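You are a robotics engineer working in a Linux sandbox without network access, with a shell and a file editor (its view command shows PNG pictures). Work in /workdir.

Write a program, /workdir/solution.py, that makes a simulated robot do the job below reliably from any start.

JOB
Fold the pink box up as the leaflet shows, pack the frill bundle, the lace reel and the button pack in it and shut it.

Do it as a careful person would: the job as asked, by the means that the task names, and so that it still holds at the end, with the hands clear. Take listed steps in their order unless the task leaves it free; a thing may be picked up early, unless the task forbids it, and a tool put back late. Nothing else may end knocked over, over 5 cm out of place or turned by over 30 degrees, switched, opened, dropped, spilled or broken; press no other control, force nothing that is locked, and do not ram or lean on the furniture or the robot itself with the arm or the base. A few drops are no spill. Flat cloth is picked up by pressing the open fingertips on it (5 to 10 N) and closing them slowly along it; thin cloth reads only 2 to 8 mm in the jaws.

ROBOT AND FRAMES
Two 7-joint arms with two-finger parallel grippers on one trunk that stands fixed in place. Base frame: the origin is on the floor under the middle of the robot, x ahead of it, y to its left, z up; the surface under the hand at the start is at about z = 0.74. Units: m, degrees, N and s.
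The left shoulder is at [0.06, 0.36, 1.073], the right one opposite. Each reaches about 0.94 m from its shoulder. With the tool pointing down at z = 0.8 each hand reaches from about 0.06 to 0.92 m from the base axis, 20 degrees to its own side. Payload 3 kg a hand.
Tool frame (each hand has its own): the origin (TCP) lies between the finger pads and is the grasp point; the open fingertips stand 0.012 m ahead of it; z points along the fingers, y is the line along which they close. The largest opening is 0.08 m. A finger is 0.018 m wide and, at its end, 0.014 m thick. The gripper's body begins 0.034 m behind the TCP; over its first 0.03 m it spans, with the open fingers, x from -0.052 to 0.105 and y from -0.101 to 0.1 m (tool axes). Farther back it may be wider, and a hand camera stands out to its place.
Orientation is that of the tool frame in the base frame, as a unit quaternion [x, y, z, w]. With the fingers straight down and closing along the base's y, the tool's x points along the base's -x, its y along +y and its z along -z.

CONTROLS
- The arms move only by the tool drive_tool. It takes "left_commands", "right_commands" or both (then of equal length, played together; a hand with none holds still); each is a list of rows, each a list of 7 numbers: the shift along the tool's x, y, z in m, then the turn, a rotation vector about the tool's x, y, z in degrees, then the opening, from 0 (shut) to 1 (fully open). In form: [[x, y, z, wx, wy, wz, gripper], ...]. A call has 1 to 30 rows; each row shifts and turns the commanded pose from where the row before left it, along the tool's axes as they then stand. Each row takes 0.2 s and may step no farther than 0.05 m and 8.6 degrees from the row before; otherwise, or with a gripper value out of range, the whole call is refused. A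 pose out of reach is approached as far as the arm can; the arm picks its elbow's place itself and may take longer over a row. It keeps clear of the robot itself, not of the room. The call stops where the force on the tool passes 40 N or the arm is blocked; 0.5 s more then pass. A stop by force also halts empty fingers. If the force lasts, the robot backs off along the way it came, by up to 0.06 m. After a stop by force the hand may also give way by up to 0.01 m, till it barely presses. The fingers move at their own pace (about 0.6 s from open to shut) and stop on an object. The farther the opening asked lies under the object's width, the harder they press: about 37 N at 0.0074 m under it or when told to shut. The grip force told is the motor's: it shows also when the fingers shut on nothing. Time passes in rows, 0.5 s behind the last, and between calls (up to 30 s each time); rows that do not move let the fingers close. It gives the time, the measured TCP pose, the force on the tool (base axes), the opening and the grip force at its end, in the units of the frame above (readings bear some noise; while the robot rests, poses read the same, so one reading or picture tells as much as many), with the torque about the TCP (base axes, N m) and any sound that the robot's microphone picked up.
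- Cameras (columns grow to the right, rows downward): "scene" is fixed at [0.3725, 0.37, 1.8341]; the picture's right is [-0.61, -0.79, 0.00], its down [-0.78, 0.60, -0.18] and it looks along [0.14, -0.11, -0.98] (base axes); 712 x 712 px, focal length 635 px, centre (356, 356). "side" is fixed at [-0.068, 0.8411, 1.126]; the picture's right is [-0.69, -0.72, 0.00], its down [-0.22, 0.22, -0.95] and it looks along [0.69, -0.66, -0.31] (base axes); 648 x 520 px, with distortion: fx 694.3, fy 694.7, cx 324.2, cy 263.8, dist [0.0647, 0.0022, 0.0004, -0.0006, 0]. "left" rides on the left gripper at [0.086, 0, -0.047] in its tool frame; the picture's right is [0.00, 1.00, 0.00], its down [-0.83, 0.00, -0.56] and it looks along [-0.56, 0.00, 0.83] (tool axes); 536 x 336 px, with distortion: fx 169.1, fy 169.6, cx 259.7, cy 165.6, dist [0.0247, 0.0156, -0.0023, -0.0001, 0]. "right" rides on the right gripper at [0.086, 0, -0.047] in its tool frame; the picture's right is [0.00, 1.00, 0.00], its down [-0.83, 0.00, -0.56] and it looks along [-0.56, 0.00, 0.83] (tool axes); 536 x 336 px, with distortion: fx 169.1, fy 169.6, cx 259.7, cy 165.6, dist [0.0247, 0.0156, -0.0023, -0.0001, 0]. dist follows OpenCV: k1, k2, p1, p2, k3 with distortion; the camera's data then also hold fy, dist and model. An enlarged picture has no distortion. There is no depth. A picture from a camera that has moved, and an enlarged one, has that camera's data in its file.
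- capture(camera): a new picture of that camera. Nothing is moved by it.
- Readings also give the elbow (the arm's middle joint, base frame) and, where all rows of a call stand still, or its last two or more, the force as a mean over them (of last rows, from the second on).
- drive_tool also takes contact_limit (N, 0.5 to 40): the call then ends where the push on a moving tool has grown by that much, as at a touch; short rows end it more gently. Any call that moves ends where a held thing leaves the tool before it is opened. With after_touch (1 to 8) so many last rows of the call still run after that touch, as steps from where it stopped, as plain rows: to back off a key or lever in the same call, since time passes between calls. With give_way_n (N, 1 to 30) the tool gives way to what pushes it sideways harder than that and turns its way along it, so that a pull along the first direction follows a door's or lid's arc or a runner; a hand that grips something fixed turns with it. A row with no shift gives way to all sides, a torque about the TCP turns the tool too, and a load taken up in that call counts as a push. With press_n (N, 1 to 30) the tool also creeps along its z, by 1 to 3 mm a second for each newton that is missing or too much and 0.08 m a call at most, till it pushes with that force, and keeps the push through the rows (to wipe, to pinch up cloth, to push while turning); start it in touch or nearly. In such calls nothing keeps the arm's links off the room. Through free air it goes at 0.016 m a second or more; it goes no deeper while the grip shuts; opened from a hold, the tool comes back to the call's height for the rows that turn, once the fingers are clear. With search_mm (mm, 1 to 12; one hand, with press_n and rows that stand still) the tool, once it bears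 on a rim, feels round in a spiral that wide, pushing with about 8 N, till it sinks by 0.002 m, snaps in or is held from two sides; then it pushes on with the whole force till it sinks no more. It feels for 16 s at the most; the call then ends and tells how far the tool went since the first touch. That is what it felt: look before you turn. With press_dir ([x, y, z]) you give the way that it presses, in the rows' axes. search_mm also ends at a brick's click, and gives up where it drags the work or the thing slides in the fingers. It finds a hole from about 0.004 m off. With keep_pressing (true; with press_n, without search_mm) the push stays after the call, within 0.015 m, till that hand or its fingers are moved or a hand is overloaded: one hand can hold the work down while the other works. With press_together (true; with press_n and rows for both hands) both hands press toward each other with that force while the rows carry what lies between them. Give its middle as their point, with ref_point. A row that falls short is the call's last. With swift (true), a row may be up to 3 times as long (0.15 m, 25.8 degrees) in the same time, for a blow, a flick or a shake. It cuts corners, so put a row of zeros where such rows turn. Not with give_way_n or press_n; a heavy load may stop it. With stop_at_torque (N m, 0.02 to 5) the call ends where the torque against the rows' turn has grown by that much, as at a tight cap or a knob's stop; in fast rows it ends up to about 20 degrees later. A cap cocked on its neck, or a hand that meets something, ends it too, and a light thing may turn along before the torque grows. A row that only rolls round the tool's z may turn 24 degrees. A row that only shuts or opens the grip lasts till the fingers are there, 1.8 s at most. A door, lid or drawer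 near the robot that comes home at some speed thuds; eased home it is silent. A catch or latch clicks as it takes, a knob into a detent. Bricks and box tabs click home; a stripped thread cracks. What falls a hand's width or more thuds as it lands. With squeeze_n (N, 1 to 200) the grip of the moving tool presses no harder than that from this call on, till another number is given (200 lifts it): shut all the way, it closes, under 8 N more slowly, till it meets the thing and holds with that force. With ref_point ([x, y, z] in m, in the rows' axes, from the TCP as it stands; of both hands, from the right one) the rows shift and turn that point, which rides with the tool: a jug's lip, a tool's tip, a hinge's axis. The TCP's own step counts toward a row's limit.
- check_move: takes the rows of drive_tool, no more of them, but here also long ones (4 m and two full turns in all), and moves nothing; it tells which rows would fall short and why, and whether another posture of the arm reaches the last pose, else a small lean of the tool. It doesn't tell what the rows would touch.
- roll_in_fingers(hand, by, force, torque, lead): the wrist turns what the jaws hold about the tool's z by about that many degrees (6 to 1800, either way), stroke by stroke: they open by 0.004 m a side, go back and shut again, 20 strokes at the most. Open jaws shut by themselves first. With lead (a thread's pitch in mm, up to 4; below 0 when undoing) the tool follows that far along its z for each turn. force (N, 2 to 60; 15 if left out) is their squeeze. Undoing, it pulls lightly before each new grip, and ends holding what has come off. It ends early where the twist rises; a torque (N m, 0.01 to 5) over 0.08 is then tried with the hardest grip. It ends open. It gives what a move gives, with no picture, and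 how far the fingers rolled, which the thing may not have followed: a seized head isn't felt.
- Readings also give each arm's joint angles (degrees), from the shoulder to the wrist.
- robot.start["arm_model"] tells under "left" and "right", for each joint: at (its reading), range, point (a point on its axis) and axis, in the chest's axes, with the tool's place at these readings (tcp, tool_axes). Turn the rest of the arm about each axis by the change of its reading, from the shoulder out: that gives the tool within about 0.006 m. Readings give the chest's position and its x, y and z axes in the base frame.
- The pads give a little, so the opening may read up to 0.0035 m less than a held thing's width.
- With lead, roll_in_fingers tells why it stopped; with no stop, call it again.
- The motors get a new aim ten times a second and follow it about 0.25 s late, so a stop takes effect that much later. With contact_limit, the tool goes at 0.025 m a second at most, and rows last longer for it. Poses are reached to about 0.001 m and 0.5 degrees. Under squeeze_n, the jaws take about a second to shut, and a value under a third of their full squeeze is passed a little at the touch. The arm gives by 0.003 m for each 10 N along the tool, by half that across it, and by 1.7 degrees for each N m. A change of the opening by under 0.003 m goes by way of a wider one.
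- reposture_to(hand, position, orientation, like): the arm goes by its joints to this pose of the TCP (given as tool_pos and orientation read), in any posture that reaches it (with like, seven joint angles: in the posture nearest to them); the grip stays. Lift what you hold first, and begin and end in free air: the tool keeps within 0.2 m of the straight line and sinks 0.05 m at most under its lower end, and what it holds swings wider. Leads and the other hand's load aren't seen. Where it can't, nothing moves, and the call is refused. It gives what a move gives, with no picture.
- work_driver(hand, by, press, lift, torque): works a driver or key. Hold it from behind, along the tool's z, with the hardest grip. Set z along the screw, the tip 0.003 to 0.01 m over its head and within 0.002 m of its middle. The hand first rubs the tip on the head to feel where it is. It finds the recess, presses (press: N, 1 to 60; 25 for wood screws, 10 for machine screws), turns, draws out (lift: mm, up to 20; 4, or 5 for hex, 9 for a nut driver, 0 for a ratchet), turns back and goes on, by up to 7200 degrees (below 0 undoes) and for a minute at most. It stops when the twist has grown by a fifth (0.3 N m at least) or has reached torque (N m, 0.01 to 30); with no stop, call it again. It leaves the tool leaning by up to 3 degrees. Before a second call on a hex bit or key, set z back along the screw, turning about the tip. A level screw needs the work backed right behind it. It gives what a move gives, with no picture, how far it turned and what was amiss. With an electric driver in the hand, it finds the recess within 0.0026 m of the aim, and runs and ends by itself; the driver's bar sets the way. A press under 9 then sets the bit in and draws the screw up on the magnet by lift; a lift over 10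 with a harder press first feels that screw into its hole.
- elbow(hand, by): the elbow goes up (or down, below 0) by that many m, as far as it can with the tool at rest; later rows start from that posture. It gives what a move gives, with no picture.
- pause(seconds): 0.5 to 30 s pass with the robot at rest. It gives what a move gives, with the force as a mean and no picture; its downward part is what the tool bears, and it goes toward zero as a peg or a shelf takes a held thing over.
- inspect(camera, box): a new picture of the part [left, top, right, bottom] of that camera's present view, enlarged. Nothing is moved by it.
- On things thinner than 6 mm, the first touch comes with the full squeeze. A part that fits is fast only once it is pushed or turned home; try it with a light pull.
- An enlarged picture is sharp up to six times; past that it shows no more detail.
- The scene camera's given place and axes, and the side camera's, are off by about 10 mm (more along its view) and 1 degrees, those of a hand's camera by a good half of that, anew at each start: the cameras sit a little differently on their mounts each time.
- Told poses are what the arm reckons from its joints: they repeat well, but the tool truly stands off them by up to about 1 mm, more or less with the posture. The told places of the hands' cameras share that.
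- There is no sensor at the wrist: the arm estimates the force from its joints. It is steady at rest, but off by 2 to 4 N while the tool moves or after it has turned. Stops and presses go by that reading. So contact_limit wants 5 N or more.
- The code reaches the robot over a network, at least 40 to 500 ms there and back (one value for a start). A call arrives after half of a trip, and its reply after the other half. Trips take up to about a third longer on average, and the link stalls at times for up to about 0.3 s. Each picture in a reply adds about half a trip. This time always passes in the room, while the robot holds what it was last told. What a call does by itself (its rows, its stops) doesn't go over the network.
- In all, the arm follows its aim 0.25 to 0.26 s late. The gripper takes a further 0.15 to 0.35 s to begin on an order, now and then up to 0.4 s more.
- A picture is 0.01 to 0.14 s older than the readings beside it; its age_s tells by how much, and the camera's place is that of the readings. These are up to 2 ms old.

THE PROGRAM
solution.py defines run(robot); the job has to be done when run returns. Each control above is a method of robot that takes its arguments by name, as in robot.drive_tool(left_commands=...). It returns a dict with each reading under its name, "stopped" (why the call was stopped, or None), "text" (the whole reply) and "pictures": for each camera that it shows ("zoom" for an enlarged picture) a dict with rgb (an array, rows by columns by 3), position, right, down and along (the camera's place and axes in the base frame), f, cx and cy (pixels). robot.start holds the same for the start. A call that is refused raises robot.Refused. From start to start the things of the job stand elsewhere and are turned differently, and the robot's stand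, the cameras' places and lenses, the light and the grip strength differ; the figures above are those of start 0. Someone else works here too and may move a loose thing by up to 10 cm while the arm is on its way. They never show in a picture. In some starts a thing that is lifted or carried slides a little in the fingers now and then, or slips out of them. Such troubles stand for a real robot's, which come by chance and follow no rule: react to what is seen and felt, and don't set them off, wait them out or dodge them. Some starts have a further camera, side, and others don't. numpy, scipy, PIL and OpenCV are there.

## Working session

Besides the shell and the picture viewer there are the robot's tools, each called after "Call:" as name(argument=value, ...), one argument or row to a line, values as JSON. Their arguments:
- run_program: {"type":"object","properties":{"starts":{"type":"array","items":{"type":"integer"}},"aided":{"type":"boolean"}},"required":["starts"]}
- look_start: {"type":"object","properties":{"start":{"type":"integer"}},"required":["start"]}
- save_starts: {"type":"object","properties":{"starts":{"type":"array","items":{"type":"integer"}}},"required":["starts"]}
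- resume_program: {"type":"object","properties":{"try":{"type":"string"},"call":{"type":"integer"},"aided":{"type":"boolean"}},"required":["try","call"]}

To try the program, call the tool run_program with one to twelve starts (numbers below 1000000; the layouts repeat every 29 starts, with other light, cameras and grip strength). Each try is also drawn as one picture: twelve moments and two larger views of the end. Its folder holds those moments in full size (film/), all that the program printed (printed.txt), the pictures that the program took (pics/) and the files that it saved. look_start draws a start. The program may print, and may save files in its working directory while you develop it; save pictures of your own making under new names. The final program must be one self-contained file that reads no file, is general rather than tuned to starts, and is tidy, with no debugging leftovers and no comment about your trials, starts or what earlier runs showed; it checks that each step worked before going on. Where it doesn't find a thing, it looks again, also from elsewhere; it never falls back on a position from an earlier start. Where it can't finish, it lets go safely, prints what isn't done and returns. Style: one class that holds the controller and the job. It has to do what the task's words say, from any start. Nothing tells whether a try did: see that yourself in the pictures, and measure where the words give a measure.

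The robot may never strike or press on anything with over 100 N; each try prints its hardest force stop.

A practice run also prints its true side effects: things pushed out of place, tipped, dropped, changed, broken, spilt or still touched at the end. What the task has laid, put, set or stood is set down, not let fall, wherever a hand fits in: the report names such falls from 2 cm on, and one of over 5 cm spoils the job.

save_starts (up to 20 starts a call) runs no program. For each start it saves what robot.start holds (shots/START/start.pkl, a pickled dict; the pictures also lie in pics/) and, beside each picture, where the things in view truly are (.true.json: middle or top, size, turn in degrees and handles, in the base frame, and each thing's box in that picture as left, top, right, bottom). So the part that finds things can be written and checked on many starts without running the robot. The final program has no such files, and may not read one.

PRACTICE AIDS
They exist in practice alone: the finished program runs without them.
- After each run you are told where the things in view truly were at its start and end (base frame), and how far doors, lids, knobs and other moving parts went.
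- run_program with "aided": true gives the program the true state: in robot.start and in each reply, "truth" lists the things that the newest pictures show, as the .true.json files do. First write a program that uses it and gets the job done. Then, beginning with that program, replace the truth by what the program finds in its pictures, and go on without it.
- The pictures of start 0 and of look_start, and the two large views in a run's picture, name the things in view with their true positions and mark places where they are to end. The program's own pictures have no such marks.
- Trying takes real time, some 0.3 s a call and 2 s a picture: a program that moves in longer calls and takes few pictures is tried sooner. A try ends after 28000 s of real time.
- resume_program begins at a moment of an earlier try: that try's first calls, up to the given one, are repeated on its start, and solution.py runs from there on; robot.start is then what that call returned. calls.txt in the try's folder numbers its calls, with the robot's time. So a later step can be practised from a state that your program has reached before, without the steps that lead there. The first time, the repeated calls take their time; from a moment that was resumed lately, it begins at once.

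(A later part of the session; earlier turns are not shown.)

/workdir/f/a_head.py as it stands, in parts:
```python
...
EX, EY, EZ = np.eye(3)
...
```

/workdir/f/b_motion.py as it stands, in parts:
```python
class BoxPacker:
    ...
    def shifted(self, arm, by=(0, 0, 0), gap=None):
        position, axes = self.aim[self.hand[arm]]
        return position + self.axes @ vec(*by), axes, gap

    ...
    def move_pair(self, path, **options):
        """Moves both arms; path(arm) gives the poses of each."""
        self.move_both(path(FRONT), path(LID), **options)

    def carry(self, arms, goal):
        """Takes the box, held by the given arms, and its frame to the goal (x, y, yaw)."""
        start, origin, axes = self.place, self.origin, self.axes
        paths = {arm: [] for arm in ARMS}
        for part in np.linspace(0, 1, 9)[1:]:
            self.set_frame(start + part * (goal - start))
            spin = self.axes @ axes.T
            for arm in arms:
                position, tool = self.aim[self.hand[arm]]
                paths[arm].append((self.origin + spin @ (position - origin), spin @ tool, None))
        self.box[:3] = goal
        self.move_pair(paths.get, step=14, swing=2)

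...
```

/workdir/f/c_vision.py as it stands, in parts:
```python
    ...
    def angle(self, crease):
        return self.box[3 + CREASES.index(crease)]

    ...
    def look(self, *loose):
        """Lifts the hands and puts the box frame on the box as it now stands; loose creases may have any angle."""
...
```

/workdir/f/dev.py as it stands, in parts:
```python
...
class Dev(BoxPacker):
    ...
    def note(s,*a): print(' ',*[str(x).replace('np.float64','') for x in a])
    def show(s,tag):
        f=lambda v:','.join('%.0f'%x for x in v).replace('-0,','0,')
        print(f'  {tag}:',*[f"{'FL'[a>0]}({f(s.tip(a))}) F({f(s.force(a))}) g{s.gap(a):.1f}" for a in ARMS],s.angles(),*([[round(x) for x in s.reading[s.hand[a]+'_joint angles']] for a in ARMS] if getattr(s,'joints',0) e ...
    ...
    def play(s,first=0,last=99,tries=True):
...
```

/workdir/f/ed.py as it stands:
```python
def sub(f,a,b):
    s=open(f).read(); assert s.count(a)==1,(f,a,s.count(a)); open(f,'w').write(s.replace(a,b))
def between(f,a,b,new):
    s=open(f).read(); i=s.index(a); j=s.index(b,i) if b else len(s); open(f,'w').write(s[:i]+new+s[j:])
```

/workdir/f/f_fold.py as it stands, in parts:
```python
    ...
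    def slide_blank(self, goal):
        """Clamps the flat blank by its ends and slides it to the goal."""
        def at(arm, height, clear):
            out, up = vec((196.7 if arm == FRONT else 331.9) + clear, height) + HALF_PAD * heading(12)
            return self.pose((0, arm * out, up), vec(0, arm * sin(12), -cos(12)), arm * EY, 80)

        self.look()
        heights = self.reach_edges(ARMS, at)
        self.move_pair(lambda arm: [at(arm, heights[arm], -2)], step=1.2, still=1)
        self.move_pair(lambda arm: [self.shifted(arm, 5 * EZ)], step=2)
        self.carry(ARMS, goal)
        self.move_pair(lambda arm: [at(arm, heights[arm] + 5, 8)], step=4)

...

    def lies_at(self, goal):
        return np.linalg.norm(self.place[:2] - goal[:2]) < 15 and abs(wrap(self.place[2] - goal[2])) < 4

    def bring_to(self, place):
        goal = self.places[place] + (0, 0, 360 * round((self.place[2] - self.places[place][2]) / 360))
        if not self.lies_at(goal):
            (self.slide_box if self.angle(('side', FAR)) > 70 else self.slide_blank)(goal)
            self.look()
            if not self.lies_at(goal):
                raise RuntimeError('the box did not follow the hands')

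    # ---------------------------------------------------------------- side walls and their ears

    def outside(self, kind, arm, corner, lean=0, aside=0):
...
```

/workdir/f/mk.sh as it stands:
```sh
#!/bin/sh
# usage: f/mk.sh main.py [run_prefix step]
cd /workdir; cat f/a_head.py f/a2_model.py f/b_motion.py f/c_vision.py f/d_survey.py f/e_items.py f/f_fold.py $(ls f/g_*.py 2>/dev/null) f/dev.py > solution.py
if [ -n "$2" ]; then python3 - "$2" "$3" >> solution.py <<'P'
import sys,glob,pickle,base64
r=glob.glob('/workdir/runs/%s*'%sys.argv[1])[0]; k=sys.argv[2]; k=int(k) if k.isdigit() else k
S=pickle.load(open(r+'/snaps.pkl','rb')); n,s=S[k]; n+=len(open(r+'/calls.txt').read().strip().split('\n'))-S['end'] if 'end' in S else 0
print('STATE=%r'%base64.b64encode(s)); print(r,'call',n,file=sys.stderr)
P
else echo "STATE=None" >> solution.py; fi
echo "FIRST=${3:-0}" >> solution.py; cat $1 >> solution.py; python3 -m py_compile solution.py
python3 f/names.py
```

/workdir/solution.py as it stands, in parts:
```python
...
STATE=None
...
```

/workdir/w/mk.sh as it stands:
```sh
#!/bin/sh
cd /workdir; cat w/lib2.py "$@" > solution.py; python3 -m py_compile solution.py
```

Call:
run_program(
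  starts=[0,2,9,20],
  aided=true,
)

```text
start 0: the program ran to its end; ended at 1088 s after 467 calls; force stops 0; side effects: none; picture: runs/072_start0/film.png
truly, at the start (base frame, m): pink box middle [0.589, 0.255, 0.741], turned 166.0 degrees; frill bundle middle [0.509, 0.54, 0.75], turned -177.0 degrees; pink box inside top [0.589, 0.253, 0.743], turned 166.0 degrees; lace reel middle [0.628, -0.276, 0.75], turned -14.0 degrees; button pack middle [0.641, -0.136, 0.75], turned -23.0 degrees; pink box right side middle [0.465, 0.287, 0.741], turned to 0.0 degrees (shut 90.0, open 0.0); pink box right front ear middle [0.492, 0.391, 0.741], turned to -0.0 degrees (shut 90.0, open 0.0); pink box right back ear middle [0.439, 0.182, 0.741], turned to 0.0 degrees (shut 90.0, open 0.0); pink box lid flap middle [0.513, -0.045, 0.741], turned to 0.0 degrees (shut 90.0, open 0.0); pink box front wall middle [0.616, 0.36, 0.741], turned to -0.0 degrees (shut 90.0, open 0.0); pink box lid middle [0.537, 0.05, 0.741], turned to 0.0 degrees (shut 90.0, open 0.0); pink box wall top middle [0.623, 0.389, 0.741], turned to -0.0 degrees (shut 90.0, open 0.0); pink box back wall middle [0.563, 0.15, 0.741], turned to -0.0 degrees (shut 90.0, open 0.0); pink box right lid wing middle [0.423, 0.076, 0.741], turned to 0.0 degrees (shut 90.0, open 0.0); pink box inner wall middle [0.63, 0.417, 0.741], turned to -0.0 degrees (shut 90.0, open 0.0); pink box left lid wing middle [0.65, 0.018, 0.741], turned to 0.0 degrees (shut 90.0, open 0.0)
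truly, at the end (base frame, m): pink box middle [0.479, 0.035, 0.741], turned -179.0 degrees; frill bundle middle [0.512, 0.058, 0.753], turned -2.0 degrees; pink box inside top [0.479, 0.034, 0.743], turned -179.0 degrees; lace reel middle [0.514, -0.006, 0.753], turned -103.0 degrees; button pack middle [0.429, 0.005, 0.753], turned -89.0 degrees; pink box wall top middle [0.478, 0.114, 0.795], turned to 81.3 degrees (shut 90.0, open 0.0); pink box front wall middle [0.478, 0.117, 0.768], turned to 89.5 degrees (shut 90.0, open 0.0); pink box inner wall middle [0.478, 0.11, 0.769], turned to 97.8 degrees (shut 90.0, open 0.0); pink box lid flap middle [0.478, 0.106, 0.771], turned to 86.9 degrees (shut 90.0, open 0.0); pink box left front ear middle [0.55, 0.115, 0.768], turned to 89.6 degrees (shut 90.0, open 0.0); pink box right front ear middle [0.405, 0.113, 0.768], turned to 89.6 degrees (shut 90.0, open 0.0); pink box lid middle [0.479, 0.028, 0.794], turned to 92.9 degrees (shut 90.0, open 0.0); pink box left lid wing middle [0.577, 0.033, 0.773], turned to 88.3 degrees (shut 90.0, open 0.0); pink box left side middle [0.581, 0.037, 0.768], turned to 89.6 degrees (shut 90.0, open 0.0); pink box right lid wing middle [0.381, 0.03, 0.773], turned to 88.0 degrees (shut 90.0, open 0.0); pink box right side middle [0.377, 0.034, 0.768], turned to 89.4 degrees (shut 90.0, open 0.0)
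truly, parts that move: pink box right side turns from 90 (shut) to 0 (open) degrees: 0 at the start, -0.3 to 145.8 on the way, 89.4 at the end; pink box right front ear turns from 90 (shut) to 0 (open) degrees: -0 at the start, -22 to 146.4 on the way, 89.6 at the end; pink box right back ear turns from 90 (shut) to 0 (open) degrees: 0 at the start, -22.2 to 144.6 on the way, 89.5 at the end; pink box lid flap turns from 90 (shut) to 0 (open) degrees: 0 at the start, -0.1 to 107.3 on the way, 86.9 at the end; pink box front wall turns from 90 (shut) to 0 (open) degrees: -0 at the start, -0 to 90.5 on the way, 89.5 at the end; pink box lid turns from 90 (shut) to 0 (open) degrees: 0 at the start, -0.7 to 92.9 on the way, 92.9 at the end; pink box wall top turns from 90 (shut) to 0 (open) degrees: -0 at the start, -0 to 98.1 on the way, 81.3 at the end; pink box back wall turns from 90 (shut) to 0 (open) degrees: -0 at the start, -1.8 to 90.5 on the way, 87.6 at the end
0; 1;   frill z189 0.85 e[1.9 6.  1.2]
  lace  none 0.10
  lace  none 0.10
  butto z367 0.38 e[-0.2 -4.1 -1.1]
  butto z368 0.38 e[ 1.9 -4.9 -0.7]
2; Trying again, as the box did not follow the hands.
3; 4; 5; 6; 7;   STOP 204: F(60,-61,35) F(3,-1,-3) g0.0 L(101,55,37) F(1,-4,-2) g2.5 sF=84 eFf=84 eFb=82 sN=89 eNf=136 eNb=84 |-1,-1 y0 t0
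    []
Trying again, as stopped in row 15 (left hand): the arm was blocked (arm near the other arm); the commanded pose is now the measured one.
  look 1.00 e[ 1.4 -1.1 -0.2]  
8;   clicks 2 [ 89.9  80.  100. ]
9;   look 0.96 e[ 1.8 -0.1 -0.1] bw=10/10 lid=0/1 fl=73/62 
10; 11; 12; 13; 14;   lace  none 0.18
15; 16;   tuck: F(0,-77,75) F(0,-3,2) g69.8 L(-10,62,60) F(-3,0,-0) g67.9 fw=90 wt=81 iw=98 bw=86 lid=70 fl=100 sF=90 wF=88 eFf=90 eFb=89 wN=87 eNf=90 eNb=89 |4,-5 y0 t0
  shut [87.5 90.4 88. ]
t 1086.0 calls 467 bench [np.float64(480.0), np.float64(480.0), np.float64(480.0)] lid=93 fl=87 |1,1 y0 t0

start 2: the program ran to its end; ended at 442 s after 215 calls; force stops 0; side effects: none; picture: runs/072_start2/film.png
truly, at the start (base frame, m): pink box middle [0.623, 0.076, 0.741], turned -167.0 degrees; frill bundle middle [0.584, 0.382, 0.75], turned -86.0 degrees; pink box inside top [0.623, 0.074, 0.743], turned -167.0 degrees; lace reel middle [0.452, -0.215, 0.75], turned 50.0 degrees; button pack middle [0.633, -0.432, 0.75], turned -31.0 degrees; pink box right lid wing middle [0.558, -0.16, 0.741], turned to 0.0 degrees (shut 90.0, open 0.0); pink box right back ear middle [0.523, -0.058, 0.741], turned to 0.0 degrees (shut 90.0, open 0.0); pink box lid middle [0.672, -0.13, 0.741], turned to 0.0 degrees (shut 90.0, open 0.0); pink box lid flap middle [0.694, -0.226, 0.741], turned to 0.0 degrees (shut 90.0, open 0.0); pink box back wall middle [0.648, -0.03, 0.741], turned to -0.0 degrees (shut 90.0, open 0.0); pink box inner wall middle [0.584, 0.239, 0.741], turned to -0.0 degrees (shut 90.0, open 0.0); pink box wall top middle [0.591, 0.21, 0.741], turned to -0.0 degrees (shut 90.0, open 0.0); pink box right side middle [0.498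, 0.046, 0.741], turned to 0.0 degrees (shut 90.0, open 0.0); pink box front wall middle [0.598, 0.181, 0.741], turned to -0.0 degrees (shut 90.0, open 0.0); pink box right front ear middle [0.474, 0.151, 0.741], turned to -0.0 degrees (shut 90.0, open 0.0); pink box left front ear middle [0.723, 0.21, 0.741], turned to -0.0 degrees (shut 90.0, open 0.0)
truly, at the end (base frame, m): pink box middle [0.507, 0.03, 0.742], turned -177.0 degrees; frill bundle middle [0.584, 0.382, 0.75], turned -86.0 degrees; pink box inside top [0.507, 0.028, 0.743], turned -177.0 degrees; lace reel middle [0.501, -0.38, 0.75], turned 50.0 degrees; button pack middle [0.633, -0.432, 0.75], turned -31.0 degrees; pink box inner wall middle [0.499, 0.197, 0.742], turned to 0.4 degrees (shut 90.0, open 0.0); pink box lid middle [0.517, -0.181, 0.741], turned to 0.0 degrees (shut 90.0, open 0.0); pink box wall top middle [0.5, 0.168, 0.742], turned to 0.5 degrees (shut 90.0, open 0.0); pink box lid flap middle [0.522, -0.28, 0.741], turned to -0.0 degrees (shut 90.0, open 0.0); pink box front wall middle [0.502, 0.138, 0.742], turned to 0.0 degrees (shut 90.0, open 0.0); pink box left front ear middle [0.611, 0.142, 0.767], turned to -11.8 degrees (shut 90.0, open 0.0); pink box right lid wing middle [0.4, -0.19, 0.742], turned to 0.0 degrees (shut 90.0, open 0.0); pink box left lid wing middle [0.635, -0.179, 0.742], turned to 0.0 degrees (shut 90.0, open 0.0); pink box right front ear middle [0.374, 0.131, 0.744], turned to 0.0 degrees (shut 90.0, open 0.0); pink box back wall middle [0.512, -0.078, 0.742], turned to -0.0 degrees (shut 90.0, open 0.0); pink box left back ear middle [0.622, -0.072, 0.767], turned to -11.8 degrees (shut 90.0, open 0.0)
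truly, parts that move: pink box right lid wing turns from 90 (shut) to 0 (open) degrees: 0 at the start, 0 to 0 on the way, 0 at the end; pink box right back ear turns from 90 (shut) to 0 (open) degrees: 0 at the start, 0 to 0.4 on the way, 0.3 at the end; pink box lid turns from 90 (shut) to 0 (open) degrees: 0 at the start, -0.1 to 1.1 on the way, 0 at the end; pink box lid flap turns from 90 (shut) to 0 (open) degrees: 0 at the start, -0.1 to 0 on the way, -0 at the end; pink box back wall turns from 90 (shut) to 0 (open) degrees: -0 at the start, -0 to 0.5 on the way, -0 at the end; pink box inner wall turns from 90 (shut) to 0 (open) degrees: -0 at the start, -0 to 1.3 on the way, 0.4 at the end; pink box wall top turns from 90 (shut) to 0 (open) degrees: -0 at the start, -0 to 1.3 on the way, 0.5 at the end; pink box right side turns from 90 (shut) to 0 (open) degrees: 0 at the start, -1.5 to 5.1 on the way, 5.1 at the end
0;   frill z368 0.83 e[-4.1 -0.1  0.6]
1;   frill z368 0.82 e[-4.6  0.1  0.4]
2; Trying again, as the box did not follow the hands.
3; Trying again, as a side did not stay up.
Trying again, as a side did not stay up.
Trying again, as a side did not stay up.
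FAILED a side did not stay up
t 440.8 calls 215 bench [np.float64(515.0), np.float64(515.0), np.float64(515.0)] sF=85 eFf=-12 eFb=-12 sN=5 |-2,-1 y-0 t0

start 9: the program ran to its end; ended at 285 s after 133 calls; force stops 0; side effects: box is still touched; picture: runs/072_start9/film.png
truly, at the start (base frame, m): pink box middle [0.565, 0.156, 0.741], turned 149.0 degrees; frill bundle middle [0.526, 0.456, 0.75], turned -107.0 degrees; pink box inside top [0.564, 0.155, 0.743], turned 149.0 degrees; lace reel middle [0.509, -0.227, 0.75], turned 30.0 degrees; button pack middle [0.643, -0.34, 0.75], turned -81.0 degrees; pink box right front ear middle [0.512, 0.315, 0.741], turned to -0.0 degrees (shut 90.0, open 0.0); pink box right side middle [0.456, 0.223, 0.741], turned to 0.0 degrees (shut 90.0, open 0.0); pink box front wall middle [0.621, 0.249, 0.741], turned to -0.0 degrees (shut 90.0, open 0.0); pink box wall top middle [0.637, 0.274, 0.741], turned to -0.0 degrees (shut 90.0, open 0.0); pink box inner wall middle [0.652, 0.299, 0.741], turned to -0.0 degrees (shut 90.0, open 0.0); pink box left lid wing middle [0.554, -0.088, 0.741], turned to 0.0 degrees (shut 90.0, open 0.0); pink box right back ear middle [0.4, 0.131, 0.741], turned to 0.0 degrees (shut 90.0, open 0.0); pink box lid flap middle [0.404, -0.108, 0.741], turned to 0.0 degrees (shut 90.0, open 0.0); pink box lid middle [0.455, -0.024, 0.741], turned to -0.0 degrees (shut 90.0, open 0.0); pink box back wall middle [0.509, 0.064, 0.741], turned to -0.0 degrees (shut 90.0, open 0.0); pink box left back ear middle [0.618, -0.002, 0.741], turned to 0.0 degrees (shut 90.0, open 0.0)
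truly, at the end (base frame, m): pink box middle [0.516, 0.031, 0.741], turned -180.0 degrees; frill bundle middle [0.526, 0.456, 0.75], turned -107.0 degrees; pink box inside top [0.516, 0.03, 0.743], turned -180.0 degrees; lace reel middle [0.507, -0.38, 0.75], turned 30.0 degrees; button pack middle [0.605, -0.394, 0.75], turned -90.0 degrees; pink box left side middle [0.621, 0.032, 0.768], turned to 83.0 degrees (shut 90.0, open 0.0); pink box front wall middle [0.516, 0.14, 0.742], turned to 0.1 degrees (shut 90.0, open 0.0); pink box left front ear middle [0.624, 0.139, 0.767], turned to -6.4 degrees (shut 90.0, open 0.0); pink box wall top middle [0.515, 0.17, 0.742], turned to 1.1 degrees (shut 90.0, open 0.0); pink box back wall middle [0.516, -0.077, 0.741], turned to 0.0 degrees (shut 90.0, open 0.0); pink box left back ear middle [0.624, -0.076, 0.767], turned to -6.4 degrees (shut 90.0, open 0.0); pink box inner wall middle [0.515, 0.199, 0.743], turned to 1.1 degrees (shut 90.0, open 0.0); pink box right side middle [0.388, 0.031, 0.742], turned to 0.2 degrees (shut 90.0, open 0.0); pink box right back ear middle [0.388, -0.077, 0.742], turned to 0.3 degrees (shut 90.0, open 0.0); pink box right front ear middle [0.387, 0.139, 0.742], turned to 0.0 degrees (shut 90.0, open 0.0); pink box right lid wing middle [0.399, -0.184, 0.742], turned to 0.0 degrees (shut 90.0, open 0.0)
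truly, parts that move: pink box right front ear turns from 90 (shut) to 0 (open) degrees: -0 at the start, -0 to 0.1 on the way, 0 at the end; pink box right side turns from 90 (shut) to 0 (open) degrees: 0 at the start, 0 to 0.2 on the way, 0.2 at the end; pink box front wall turns from 90 (shut) to 0 (open) degrees: -0 at the start, -0 to 1.5 on the way, 0.1 at the end; pink box wall top turns from 90 (shut) to 0 (open) degrees: -0 at the start, -0 to 2 on the way, 1.1 at the end; pink box inner wall turns from 90 (shut) to 0 (open) degrees: -0 at the start, -0 to 2.3 on the way, 1.1 at the end; pink box left lid wing turns from 90 (shut) to 0 (open) degrees: 0 at the start, 0 to 0 on the way, 0 at the end; pink box right back ear turns from 90 (shut) to 0 (open) degrees: 0 at the start, 0 to 0.4 on the way, 0.3 at the end; pink box lid flap turns from 90 (shut) to 0 (open) degrees: 0 at the start, -0.1 to 2.4 on the way, 1.2 at the end
0; 1; 2; 3;   STOP 94: F(-37,-25,5) F(6,-4,21) g44.0 L(165,47,134) F(1,3,-2) g44.0 sF=84 eFf=-6 eFb=-6 |1,0 y0 t0
    ['right hand out of reach, approached as far as the arm can: row 3 (row 3: the arm would meet the other arm; short by 0.028 m and 3.0 degrees)']
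Trying again, as a pose is out of reach.
  strayed 96 left [-0.4  0.8 -8.2] [-0.  -0.7 -0. ]
  STOP 109: F(-36,-24,5) F(6,-3,16) g44.0 L(168,56,143) F(1,3,-3) g44.0  |1,-1 y0 t0
    ['right hand out of reach, approached as far as the arm can: row 3 (row 3: the arm would meet the other arm; short by 0.038 m and 4.0 degrees)']
Trying again, as a pose is out of reach.
  strayed 111 left [-0.6  0.2 -7.5] [ 0.1 -0.2  0. ]
  STOP 121: F(-36,-25,5) F(5,-4,21) g44.0 L(169,64,150) F(2,1,-3) g44.0  |2,0 y0 t0
    ['right hand out of reach, approached as far as the arm can: row 2 (row 2: the arm would meet the other arm; short by 0.012 m and 1.0 degrees)']
Trying again, as a pose is out of reach.
  strayed 123 left [-1.5 -0.2 -7.9] [ 0.3 -0.2  0.2]
  STOP 133: F(-36,-25,6) F(7,-4,19) g44.0 L(169,65,151) F(1,2,-1) g44.0  |1,-0 y0 t0
    ['right hand out of reach, approached as far as the arm can: row 2 (row 2: the arm would meet the other arm; short by 0.015 m and 1.0 degrees)']
FAILED a pose is out of reach
t 284.6 calls 133 bench [np.float64(515.0), np.float64(515.0), np.float64(515.0)]  |1,-0 y0 t0

start 20: the program ran to its end; ended at 288 s after 171 calls; force stops 0; side effects: box is still touched; picture: runs/072_start20/film.png
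truly, at the start (base frame, m): pink box middle [0.426, 0.13, 0.741], turned -160.0 degrees; frill bundle middle [0.494, 0.364, 0.75], turned 103.0 degrees; pink box inside top [0.427, 0.129, 0.743], turned -160.0 degrees; lace reel middle [0.596, -0.277, 0.75], turned -36.0 degrees; button pack middle [0.466, -0.29, 0.75], turned 88.0 degrees; pink box lid flap middle [0.533, -0.16, 0.741], turned to 0.0 degrees (shut 90.0, open 0.0); pink box lid middle [0.499, -0.068, 0.741], turned to 0.0 degrees (shut 90.0, open 0.0); box leaflet middle [0.744, 0.097, 0.873], turned -86.0 degrees; pink box left front ear middle [0.509, 0.276, 0.741], turned to -0.0 degrees (shut 90.0, open 0.0); pink box left side middle [0.546, 0.175, 0.741], turned to 0.0 degrees (shut 90.0, open 0.0); pink box right lid wing middle [0.39, -0.112, 0.741], turned to 0.0 degrees (shut 90.0, open 0.0); pink box left lid wing middle [0.61, -0.03, 0.741], turned to 0.0 degrees (shut 90.0, open 0.0); pink box back wall middle [0.463, 0.029, 0.741], turned to -0.0 degrees (shut 90.0, open 0.0); pink box left back ear middle [0.583, 0.074, 0.741], turned to 0.0 degrees (shut 90.0, open 0.0); pink box right back ear middle [0.343, -0.015, 0.741], turned to 0.0 degrees (shut 90.0, open 0.0); pink scarf middle [0.695, 0.508, 0.758], its own corners [[0.734, 0.483, 0.741], [0.795, 0.59, 0.741], [0.6, 0.601, 0.741], [0.566, 0.441, 0.741]], 37% lying open
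truly, at the end (base frame, m): pink box middle [0.445, 0.032, 0.741], turned -180.0 degrees; frill bundle middle [0.44, 0.462, 0.75], turned 90.0 degrees; pink box inside top [0.445, 0.03, 0.743], turned -180.0 degrees; lace reel middle [0.469, -0.4, 0.75], turned -156.0 degrees; button pack middle [0.446, -0.49, 0.75], turned 0.0 degrees; pink box left side middle [0.549, 0.032, 0.768], turned to 85.6 degrees (shut 90.0, open 0.0); pink box front wall middle [0.445, 0.14, 0.742], turned to 0.2 degrees (shut 90.0, open 0.0); pink box left front ear middle [0.555, 0.139, 0.767], turned to -12.3 degrees (shut 90.0, open 0.0); pink box wall top middle [0.445, 0.17, 0.742], turned to 0.6 degrees (shut 90.0, open 0.0); pink box back wall middle [0.446, -0.076, 0.741], turned to 0.0 degrees (shut 90.0, open 0.0); pink box right side middle [0.317, 0.032, 0.742], turned to 0.2 degrees (shut 90.0, open 0.0); pink box inner wall middle [0.445, 0.2, 0.742], turned to 0.5 degrees (shut 90.0, open 0.0); pink box left back ear middle [0.555, -0.075, 0.767], turned to -12.3 degrees (shut 90.0, open 0.0); pink box right back ear middle [0.318, -0.076, 0.742], turned to 0.2 degrees (shut 90.0, open 0.0); pink box right front ear middle [0.317, 0.139, 0.742], turned to 0.0 degrees (shut 90.0, open 0.0); pink box right lid wing middle [0.328, -0.183, 0.742], turned to 0.1 degrees (shut 90.0, open 0.0)
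truly, parts that move: pink box lid flap turns from 90 (shut) to 0 (open) degrees: 0 at the start, -0.1 to 0 on the way, 0 at the end; pink box lid turns from 90 (shut) to 0 (open) degrees: 0 at the start, 0 to 1 on the way, -0 at the end; pink box left front ear turns from 90 (shut) to 0 (open) degrees: -0 at the start, -27.9 to -0 on the way, -12.3 at the end; pink box left side turns from 90 (shut) to 0 (open) degrees: 0 at the start, 0 to 146.7 on the way, 85.6 at the end; pink box right lid wing turns from 90 (shut) to 0 (open) degrees: 0 at the start, 0 to 0.1 on the way, 0.1 at the end; pink box left lid wing turns from 90 (shut) to 0 (open) degrees: 0 at the start, 0 to 0 on the way, 0 at the end; pink box back wall turns from 90 (shut) to 0 (open) degrees: -0 at the start, -0 to 0.4 on the way, 0 at the end; pink box left back ear turns from 90 (shut) to 0 (open) degrees: 0 at the start, -27.9 to 0.3 on the way, -12.3 at the end
0;   frill z367 0.77 e[-4.5  1.2 -0.3]
1;   frill z368 0.77 e[-5.1  2.3  1.9]
  lace  none 0.14
  lace  none 0.15
  frill z368 0.81 e[-5.6  2.7  0.9]
  butto none 0.14
2; 3;   STOP 123: F(-35,-24,5) F(7,-1,21) g44.1 L(162,34,121) F(2,-1,0) g44.1 sF=86 eFf=-12 eFb=-12 |-1,-0 y-0 t0
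    ["right hand out of reach, approached as far as the arm can: row 3 (row 3: the arm would meet the robot's body; short by 0.01 m and 1.0 degrees)"]
Trying again, as a pose is out of reach.
  strayed 125 left [-0.5  0.3 -7.3] [ 0.  -0.4  0. ]
  look 0.98 e[-0.8  0.1  0. ] eFb=11/-12 
  STOP 139: F(-36,-25,5) F(7,-3,23) g44.1 L(162,34,121) F(1,1,1) g44.1  |-2,0 y-0 t0
    ["right hand out of reach, approached as far as the arm can: row 3 (row 3: the arm would meet the robot's body; short by 0.01 m and 1.0 degrees)"]
Trying again, as a pose is out of reach.
  strayed 141 left [ 0.5  0.6 -8.3] [0. 0. 0.]
  look 0.98 e[-1.4 -0.2  0.3] eFb=15/-12 
  STOP 155: F(-35,-25,5) F(6,-1,20) g43.7 L(163,37,124) F(1,0,2) g44.1  |-1,-0 y-0 t0
    ["right hand out of reach, approached as far as the arm can: row 3 (row 3: the arm would meet the robot's body; short by 0.013 m and 1.0 degrees)"]
Trying again, as a pose is out of reach.
  strayed 157 left [-0.9 -0.6 -7.4] [ 0.  -0.1  0. ]
  look 0.97 e[-1.1 -0.1  0.3] eFb=18/-12 
  STOP 171: F(-36,-25,5) F(5,-2,20) g43.7 L(163,35,121) F(2,1,2) g44.1  |-1,-0 y-0 t0
    ["right hand out of reach, approached as far as the arm can: row 3 (row 3: the arm would meet the robot's body; short by 0.01 m and 1.0 degrees)"]
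FAILED a pose is out of reach
t 287.5 calls 171 bench [np.float64(445.0), np.float64(445.0), np.float64(445.0)]  |-1,-0 y-0 t0
```

```bash
cd /workdir; cat > f/m2.py <<'E'
class D(Dev):
    def carry(s,*a): s.show('lifted'); super().carry(*a); s.show('carried')
    def reach_edges(s,arms,at):
        h=super().reach_edges(arms,at); s.note('h',[round(h[a],1) for a in arms]); s.show('edge'); return h
    def move(s,arm,*path,**o):
        super().move(arm,*path,**o)
        if s.tag=='fold_up' and arm==LID and (o.get('step')==1.5 or o.get('still')==6): s.show('.'); 
def run(robot):
    d=D(robot,STATE); d.play(2,4,tries=False); print(d.edge)
E
f/mk.sh f/m2.py 072_start2/ 2 || f/mk.sh f/m2.py 072_start2 2; ls -d runs/072*
```

```text
undefined STATE 1357
runs/072_start0
runs/072_start2
runs/072_start20
runs/072_start9Traceback (most recent call last):
  File "<stdin>", line 3, in <module>
FileNotFoundError: [Errno 2] No such file or directory: '/workdir/runs/072_start2/film/snaps.pkl'
```

```bash
cd /workdir; sed -i "s|r=glob.glob('/workdir/runs/%s\*'%sys.argv\[1\])\[0\]|r=sorted(glob.glob('/workdir/runs/%s*'%sys.argv[1]))[0]|" f/mk.sh; f/mk.sh f/m2.py 072_start2 2
```

```text
/workdir/runs/072_start2 call 31
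```

Call:
resume_program(
  try="072_start2",
  call=31,
  aided=true,
)

```text
start 2: the program ran to its end; ended at 77 s after 15 calls; force stops 0; side effects: none; picture: runs/073_start2/film.png
truly, at the start (base frame, m): pink box middle [0.623, 0.076, 0.741], turned -167.0 degrees; frill bundle middle [0.584, 0.382, 0.75], turned -86.0 degrees; pink box inside top [0.623, 0.074, 0.743], turned -167.0 degrees; lace reel middle [0.452, -0.215, 0.75], turned 50.0 degrees; button pack middle [0.633, -0.432, 0.75], turned -31.0 degrees; pink box right lid wing middle [0.558, -0.16, 0.741], turned to 0.0 degrees (shut 90.0, open 0.0); pink box right back ear middle [0.523, -0.058, 0.741], turned to 0.0 degrees (shut 90.0, open 0.0); pink box lid middle [0.672, -0.13, 0.741], turned to 0.0 degrees (shut 90.0, open 0.0); pink box lid flap middle [0.694, -0.226, 0.741], turned to 0.0 degrees (shut 90.0, open 0.0); pink box back wall middle [0.648, -0.03, 0.741], turned to -0.0 degrees (shut 90.0, open 0.0); pink box inner wall middle [0.584, 0.239, 0.741], turned to -0.0 degrees (shut 90.0, open 0.0); pink box wall top middle [0.591, 0.21, 0.741], turned to -0.0 degrees (shut 90.0, open 0.0); pink box right side middle [0.498, 0.046, 0.741], turned to 0.0 degrees (shut 90.0, open 0.0); pink box front wall middle [0.598, 0.181, 0.741], turned to -0.0 degrees (shut 90.0, open 0.0); pink box right front ear middle [0.474, 0.151, 0.741], turned to -0.0 degrees (shut 90.0, open 0.0); pink box left front ear middle [0.723, 0.21, 0.741], turned to -0.0 degrees (shut 90.0, open 0.0)
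truly, at the end (base frame, m): pink box middle [0.55, 0.025, 0.742], turned -171.0 degrees; frill bundle middle [0.584, 0.382, 0.75], turned -86.0 degrees; pink box inside top [0.551, 0.024, 0.743], turned -171.0 degrees; lace reel middle [0.501, -0.38, 0.75], turned 50.0 degrees; button pack middle [0.633, -0.432, 0.75], turned -31.0 degrees; pink box inner wall middle [0.523, 0.191, 0.743], turned to 1.2 degrees (shut 90.0, open 0.0); pink box right lid wing middle [0.469, -0.205, 0.742], turned to 0.0 degrees (shut 90.0, open 0.0); pink box wall top middle [0.528, 0.162, 0.742], turned to 1.2 degrees (shut 90.0, open 0.0); pink box lid middle [0.585, -0.183, 0.742], turned to 0.1 degrees (shut 90.0, open 0.0); pink box front wall middle [0.533, 0.132, 0.742], turned to -0.1 degrees (shut 90.0, open 0.0); pink box lid flap middle [0.6, -0.28, 0.742], turned to -0.3 degrees (shut 90.0, open 0.0); pink box right back ear middle [0.441, -0.102, 0.742], turned to 0.1 degrees (shut 90.0, open 0.0); pink box right front ear middle [0.407, 0.111, 0.742], turned to 0.0 degrees (shut 90.0, open 0.0); pink box back wall middle [0.568, -0.082, 0.741], turned to 0.0 degrees (shut 90.0, open 0.0); pink box left front ear middle [0.659, 0.152, 0.742], turned to 0.0 degrees (shut 90.0, open 0.0); pink box left lid wing middle [0.701, -0.168, 0.742], turned to 0.0 degrees (shut 90.0, open 0.0)
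truly, parts that move: pink box right lid wing turns from 90 (shut) to 0 (open) degrees: 0 at the start, 0 to 0 on the way, 0 at the end; pink box right back ear turns from 90 (shut) to 0 (open) degrees: 0 at the start, 0 to 0.1 on the way, 0.1 at the end; pink box lid turns from 90 (shut) to 0 (open) degrees: 0 at the start, 0 to 0.9 on the way, 0.1 at the end; pink box lid flap turns from 90 (shut) to 0 (open) degrees: 0 at the start, -0.3 to 0 on the way, -0.3 at the end; pink box back wall turns from 90 (shut) to 0 (open) degrees: -0 at the start, -0 to 0.4 on the way, 0 at the end; pink box inner wall turns from 90 (shut) to 0 (open) degrees: -0 at the start, -0 to 1.2 on the way, 1.2 at the end; pink box wall top turns from 90 (shut) to 0 (open) degrees: -0 at the start, -0 to 1.2 on the way, 1.2 at the end; pink box right side turns from 90 (shut) to 0 (open) degrees: 0 at the start, 0 to 0 on the way, 0 at the end
2;   h [(0.8), (1.0)]
  edge: F(1,-214,3) F(2,-6,1) g79.9 L(0,348,3) F(3,3,5) g79.9  |-1,-1 y-0 t0
  lifted: F(0,-205,7) F(1,-8,0) g79.9 L(0,340,8) F(2,6,4) g79.9  |-1,-1 y-0 t0
  carried: F(0,-203,8) F(3,-5,1) g79.9 L(0,339,8) F(2,1,3) g79.9  |-35,5 y10 t0
FAILED the box did not follow the hands
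t 76.2 calls 15 bench [np.float64(515.0), np.float64(515.0), np.float64(515.0)]  |-0,-1 y0 t0
395.0
```

```bash
cd /workdir/f; cat > e.py <<'E'
from ed import *
sub('f_fold.py',"heights[arm], -2)], step=1.2","heights[arm], -3.5)], step=1.2")
sub('f_fold.py',"self.shifted(arm, 5 * EZ)], step=2","self.shifted(arm, 3.5 * EZ)], step=2")
sub('f_fold.py',"heights[arm] + 5, 8)","heights[arm] + 3.5, 8)")
sub('b_motion.py',"self.move_pair(paths.get, step=14, swing=2)","self.move_pair(paths.get, step=10, swing=2)")
between('f_fold.py',"    def lies_at(","    # ---------------------------------------------------------------- side walls",'''    def bring_to(self, place):
        goal = self.places[place] + (0, 0, 360 * round((self.place[2] - self.places[place][2]) / 360))
        for _ in range(4):
            if np.linalg.norm(self.place[:2] - goal[:2]) < 15 and abs(self.place[2] - goal[2]) < 4:
                return
            (self.slide_box if self.angle(('side', FAR)) > 70 else self.slide_blank)(goal)
            self.look()
        raise RuntimeError('the box did not follow the hands')

''')
E
python3 e.py; cd ..; sed -i 's/print(d.edge)/print(d.edge,d.reading["left_elbow"],d.reading["right_elbow"])/' f/m2.py; f/mk.sh f/m2.py 072_start2 2
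```

```text
/workdir/runs/072_start2 call 31
```

Call:
resume_program(
  try="072_start2",
  call=31,
  aided=true,
)

```text
start 2: the program ran to its end; ended at 71 s after 11 calls; force stops 1, the hardest at 40 N; side effects: box inner is still touched; picture: runs/074_start2/film.png
truly, at the start (base frame, m): pink box middle [0.623, 0.076, 0.741], turned -167.0 degrees; frill bundle middle [0.584, 0.382, 0.75], turned -86.0 degrees; pink box inside top [0.623, 0.074, 0.743], turned -167.0 degrees; lace reel middle [0.452, -0.215, 0.75], turned 50.0 degrees; button pack middle [0.633, -0.432, 0.75], turned -31.0 degrees; pink box right lid wing middle [0.558, -0.16, 0.741], turned to 0.0 degrees (shut 90.0, open 0.0); pink box right back ear middle [0.523, -0.058, 0.741], turned to 0.0 degrees (shut 90.0, open 0.0); pink box lid middle [0.672, -0.13, 0.741], turned to 0.0 degrees (shut 90.0, open 0.0); pink box lid flap middle [0.694, -0.226, 0.741], turned to 0.0 degrees (shut 90.0, open 0.0); pink box back wall middle [0.648, -0.03, 0.741], turned to -0.0 degrees (shut 90.0, open 0.0); pink box inner wall middle [0.584, 0.239, 0.741], turned to -0.0 degrees (shut 90.0, open 0.0); pink box wall top middle [0.591, 0.21, 0.741], turned to -0.0 degrees (shut 90.0, open 0.0); pink box right side middle [0.498, 0.046, 0.741], turned to 0.0 degrees (shut 90.0, open 0.0); pink box front wall middle [0.598, 0.181, 0.741], turned to -0.0 degrees (shut 90.0, open 0.0); pink box right front ear middle [0.474, 0.151, 0.741], turned to -0.0 degrees (shut 90.0, open 0.0); pink box left front ear middle [0.723, 0.21, 0.741], turned to -0.0 degrees (shut 90.0, open 0.0)
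truly, at the end (base frame, m): pink box middle [0.573, 0.067, 0.741], turned -168.0 degrees; frill bundle middle [0.584, 0.382, 0.75], turned -86.0 degrees; pink box inside top [0.573, 0.065, 0.743], turned -168.0 degrees; lace reel middle [0.501, -0.38, 0.75], turned 50.0 degrees; button pack middle [0.633, -0.432, 0.75], turned -31.0 degrees; pink box inner wall middle [0.538, 0.231, 0.741], turned to 0.1 degrees (shut 90.0, open 0.0); pink box lid flap middle [0.638, -0.236, 0.742], turned to 1.3 degrees (shut 90.0, open 0.0); pink box wall top middle [0.544, 0.202, 0.742], turned to -0.1 degrees (shut 90.0, open 0.0); pink box front wall middle [0.55, 0.173, 0.742], turned to 0.0 degrees (shut 90.0, open 0.0); pink box lid middle [0.617, -0.14, 0.741], turned to -0.0 degrees (shut 90.0, open 0.0); pink box right front ear middle [0.425, 0.145, 0.742], turned to 0.0 degrees (shut 90.0, open 0.0); pink box left front ear middle [0.676, 0.199, 0.742], turned to 0.1 degrees (shut 90.0, open 0.0); pink box left lid wing middle [0.733, -0.118, 0.742], turned to 0.0 degrees (shut 90.0, open 0.0); pink box right lid wing middle [0.503, -0.168, 0.741], turned to 0.0 degrees (shut 90.0, open 0.0); pink box right side middle [0.448, 0.04, 0.742], turned to 0.0 degrees (shut 90.0, open 0.0); pink box left side middle [0.698, 0.094, 0.742], turned to 0.0 degrees (shut 90.0, open 0.0)
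truly, parts that move: pink box right lid wing turns from 90 (shut) to 0 (open) degrees: 0 at the start, 0 to 0 on the way, 0 at the end; pink box right back ear turns from 90 (shut) to 0 (open) degrees: 0 at the start, 0 to 0 on the way, 0 at the end; pink box lid turns from 90 (shut) to 0 (open) degrees: 0 at the start, 0 to 0.8 on the way, -0 at the end; pink box lid flap turns from 90 (shut) to 0 (open) degrees: 0 at the start, 0 to 1.3 on the way, 1.3 at the end; pink box back wall turns from 90 (shut) to 0 (open) degrees: -0 at the start, -0 to -0 on the way, 0 at the end; pink box inner wall turns from 90 (shut) to 0 (open) degrees: -0 at the start, -0 to 0.4 on the way, 0.1 at the end; pink box wall top turns from 90 (shut) to 0 (open) degrees: -0 at the start, -0.2 to 0.5 on the way, -0.1 at the end; pink box right side turns from 90 (shut) to 0 (open) degrees: 0 at the start, 0 to 0 on the way, 0 at the end
2;   h [(0.9), (1.0)]
  edge: F(0,-214,3) F(2,-6,1) g79.9 L(1,348,3) F(3,3,5) g79.9  |-1,-1 y-0 t0
  lifted: F(1,-205,6) F(1,-11,0) g79.9 L(0,340,6) F(2,9,4) g79.9  |-1,-1 y-0 t0
  STOP 11: F(-9,-224,5) F(4,-6,3) g79.9 L(-136,310,7) F(-1,0,4) g79.9  |-58,-37 y12 t0
    []
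FAILED stopped in row 8 (left hand): the force on the tool passed its limit at 40 N (the readings are from after the stop); the commanded pose is now the measured one
t 70.8 calls 11 bench [np.float64(515.0), np.float64(515.0), np.float64(515.0)]  |-58,-37 y12 t0
395.0 [0.251, 0.2369, 1.3081] [0.3059, -0.262, 1.264]
```

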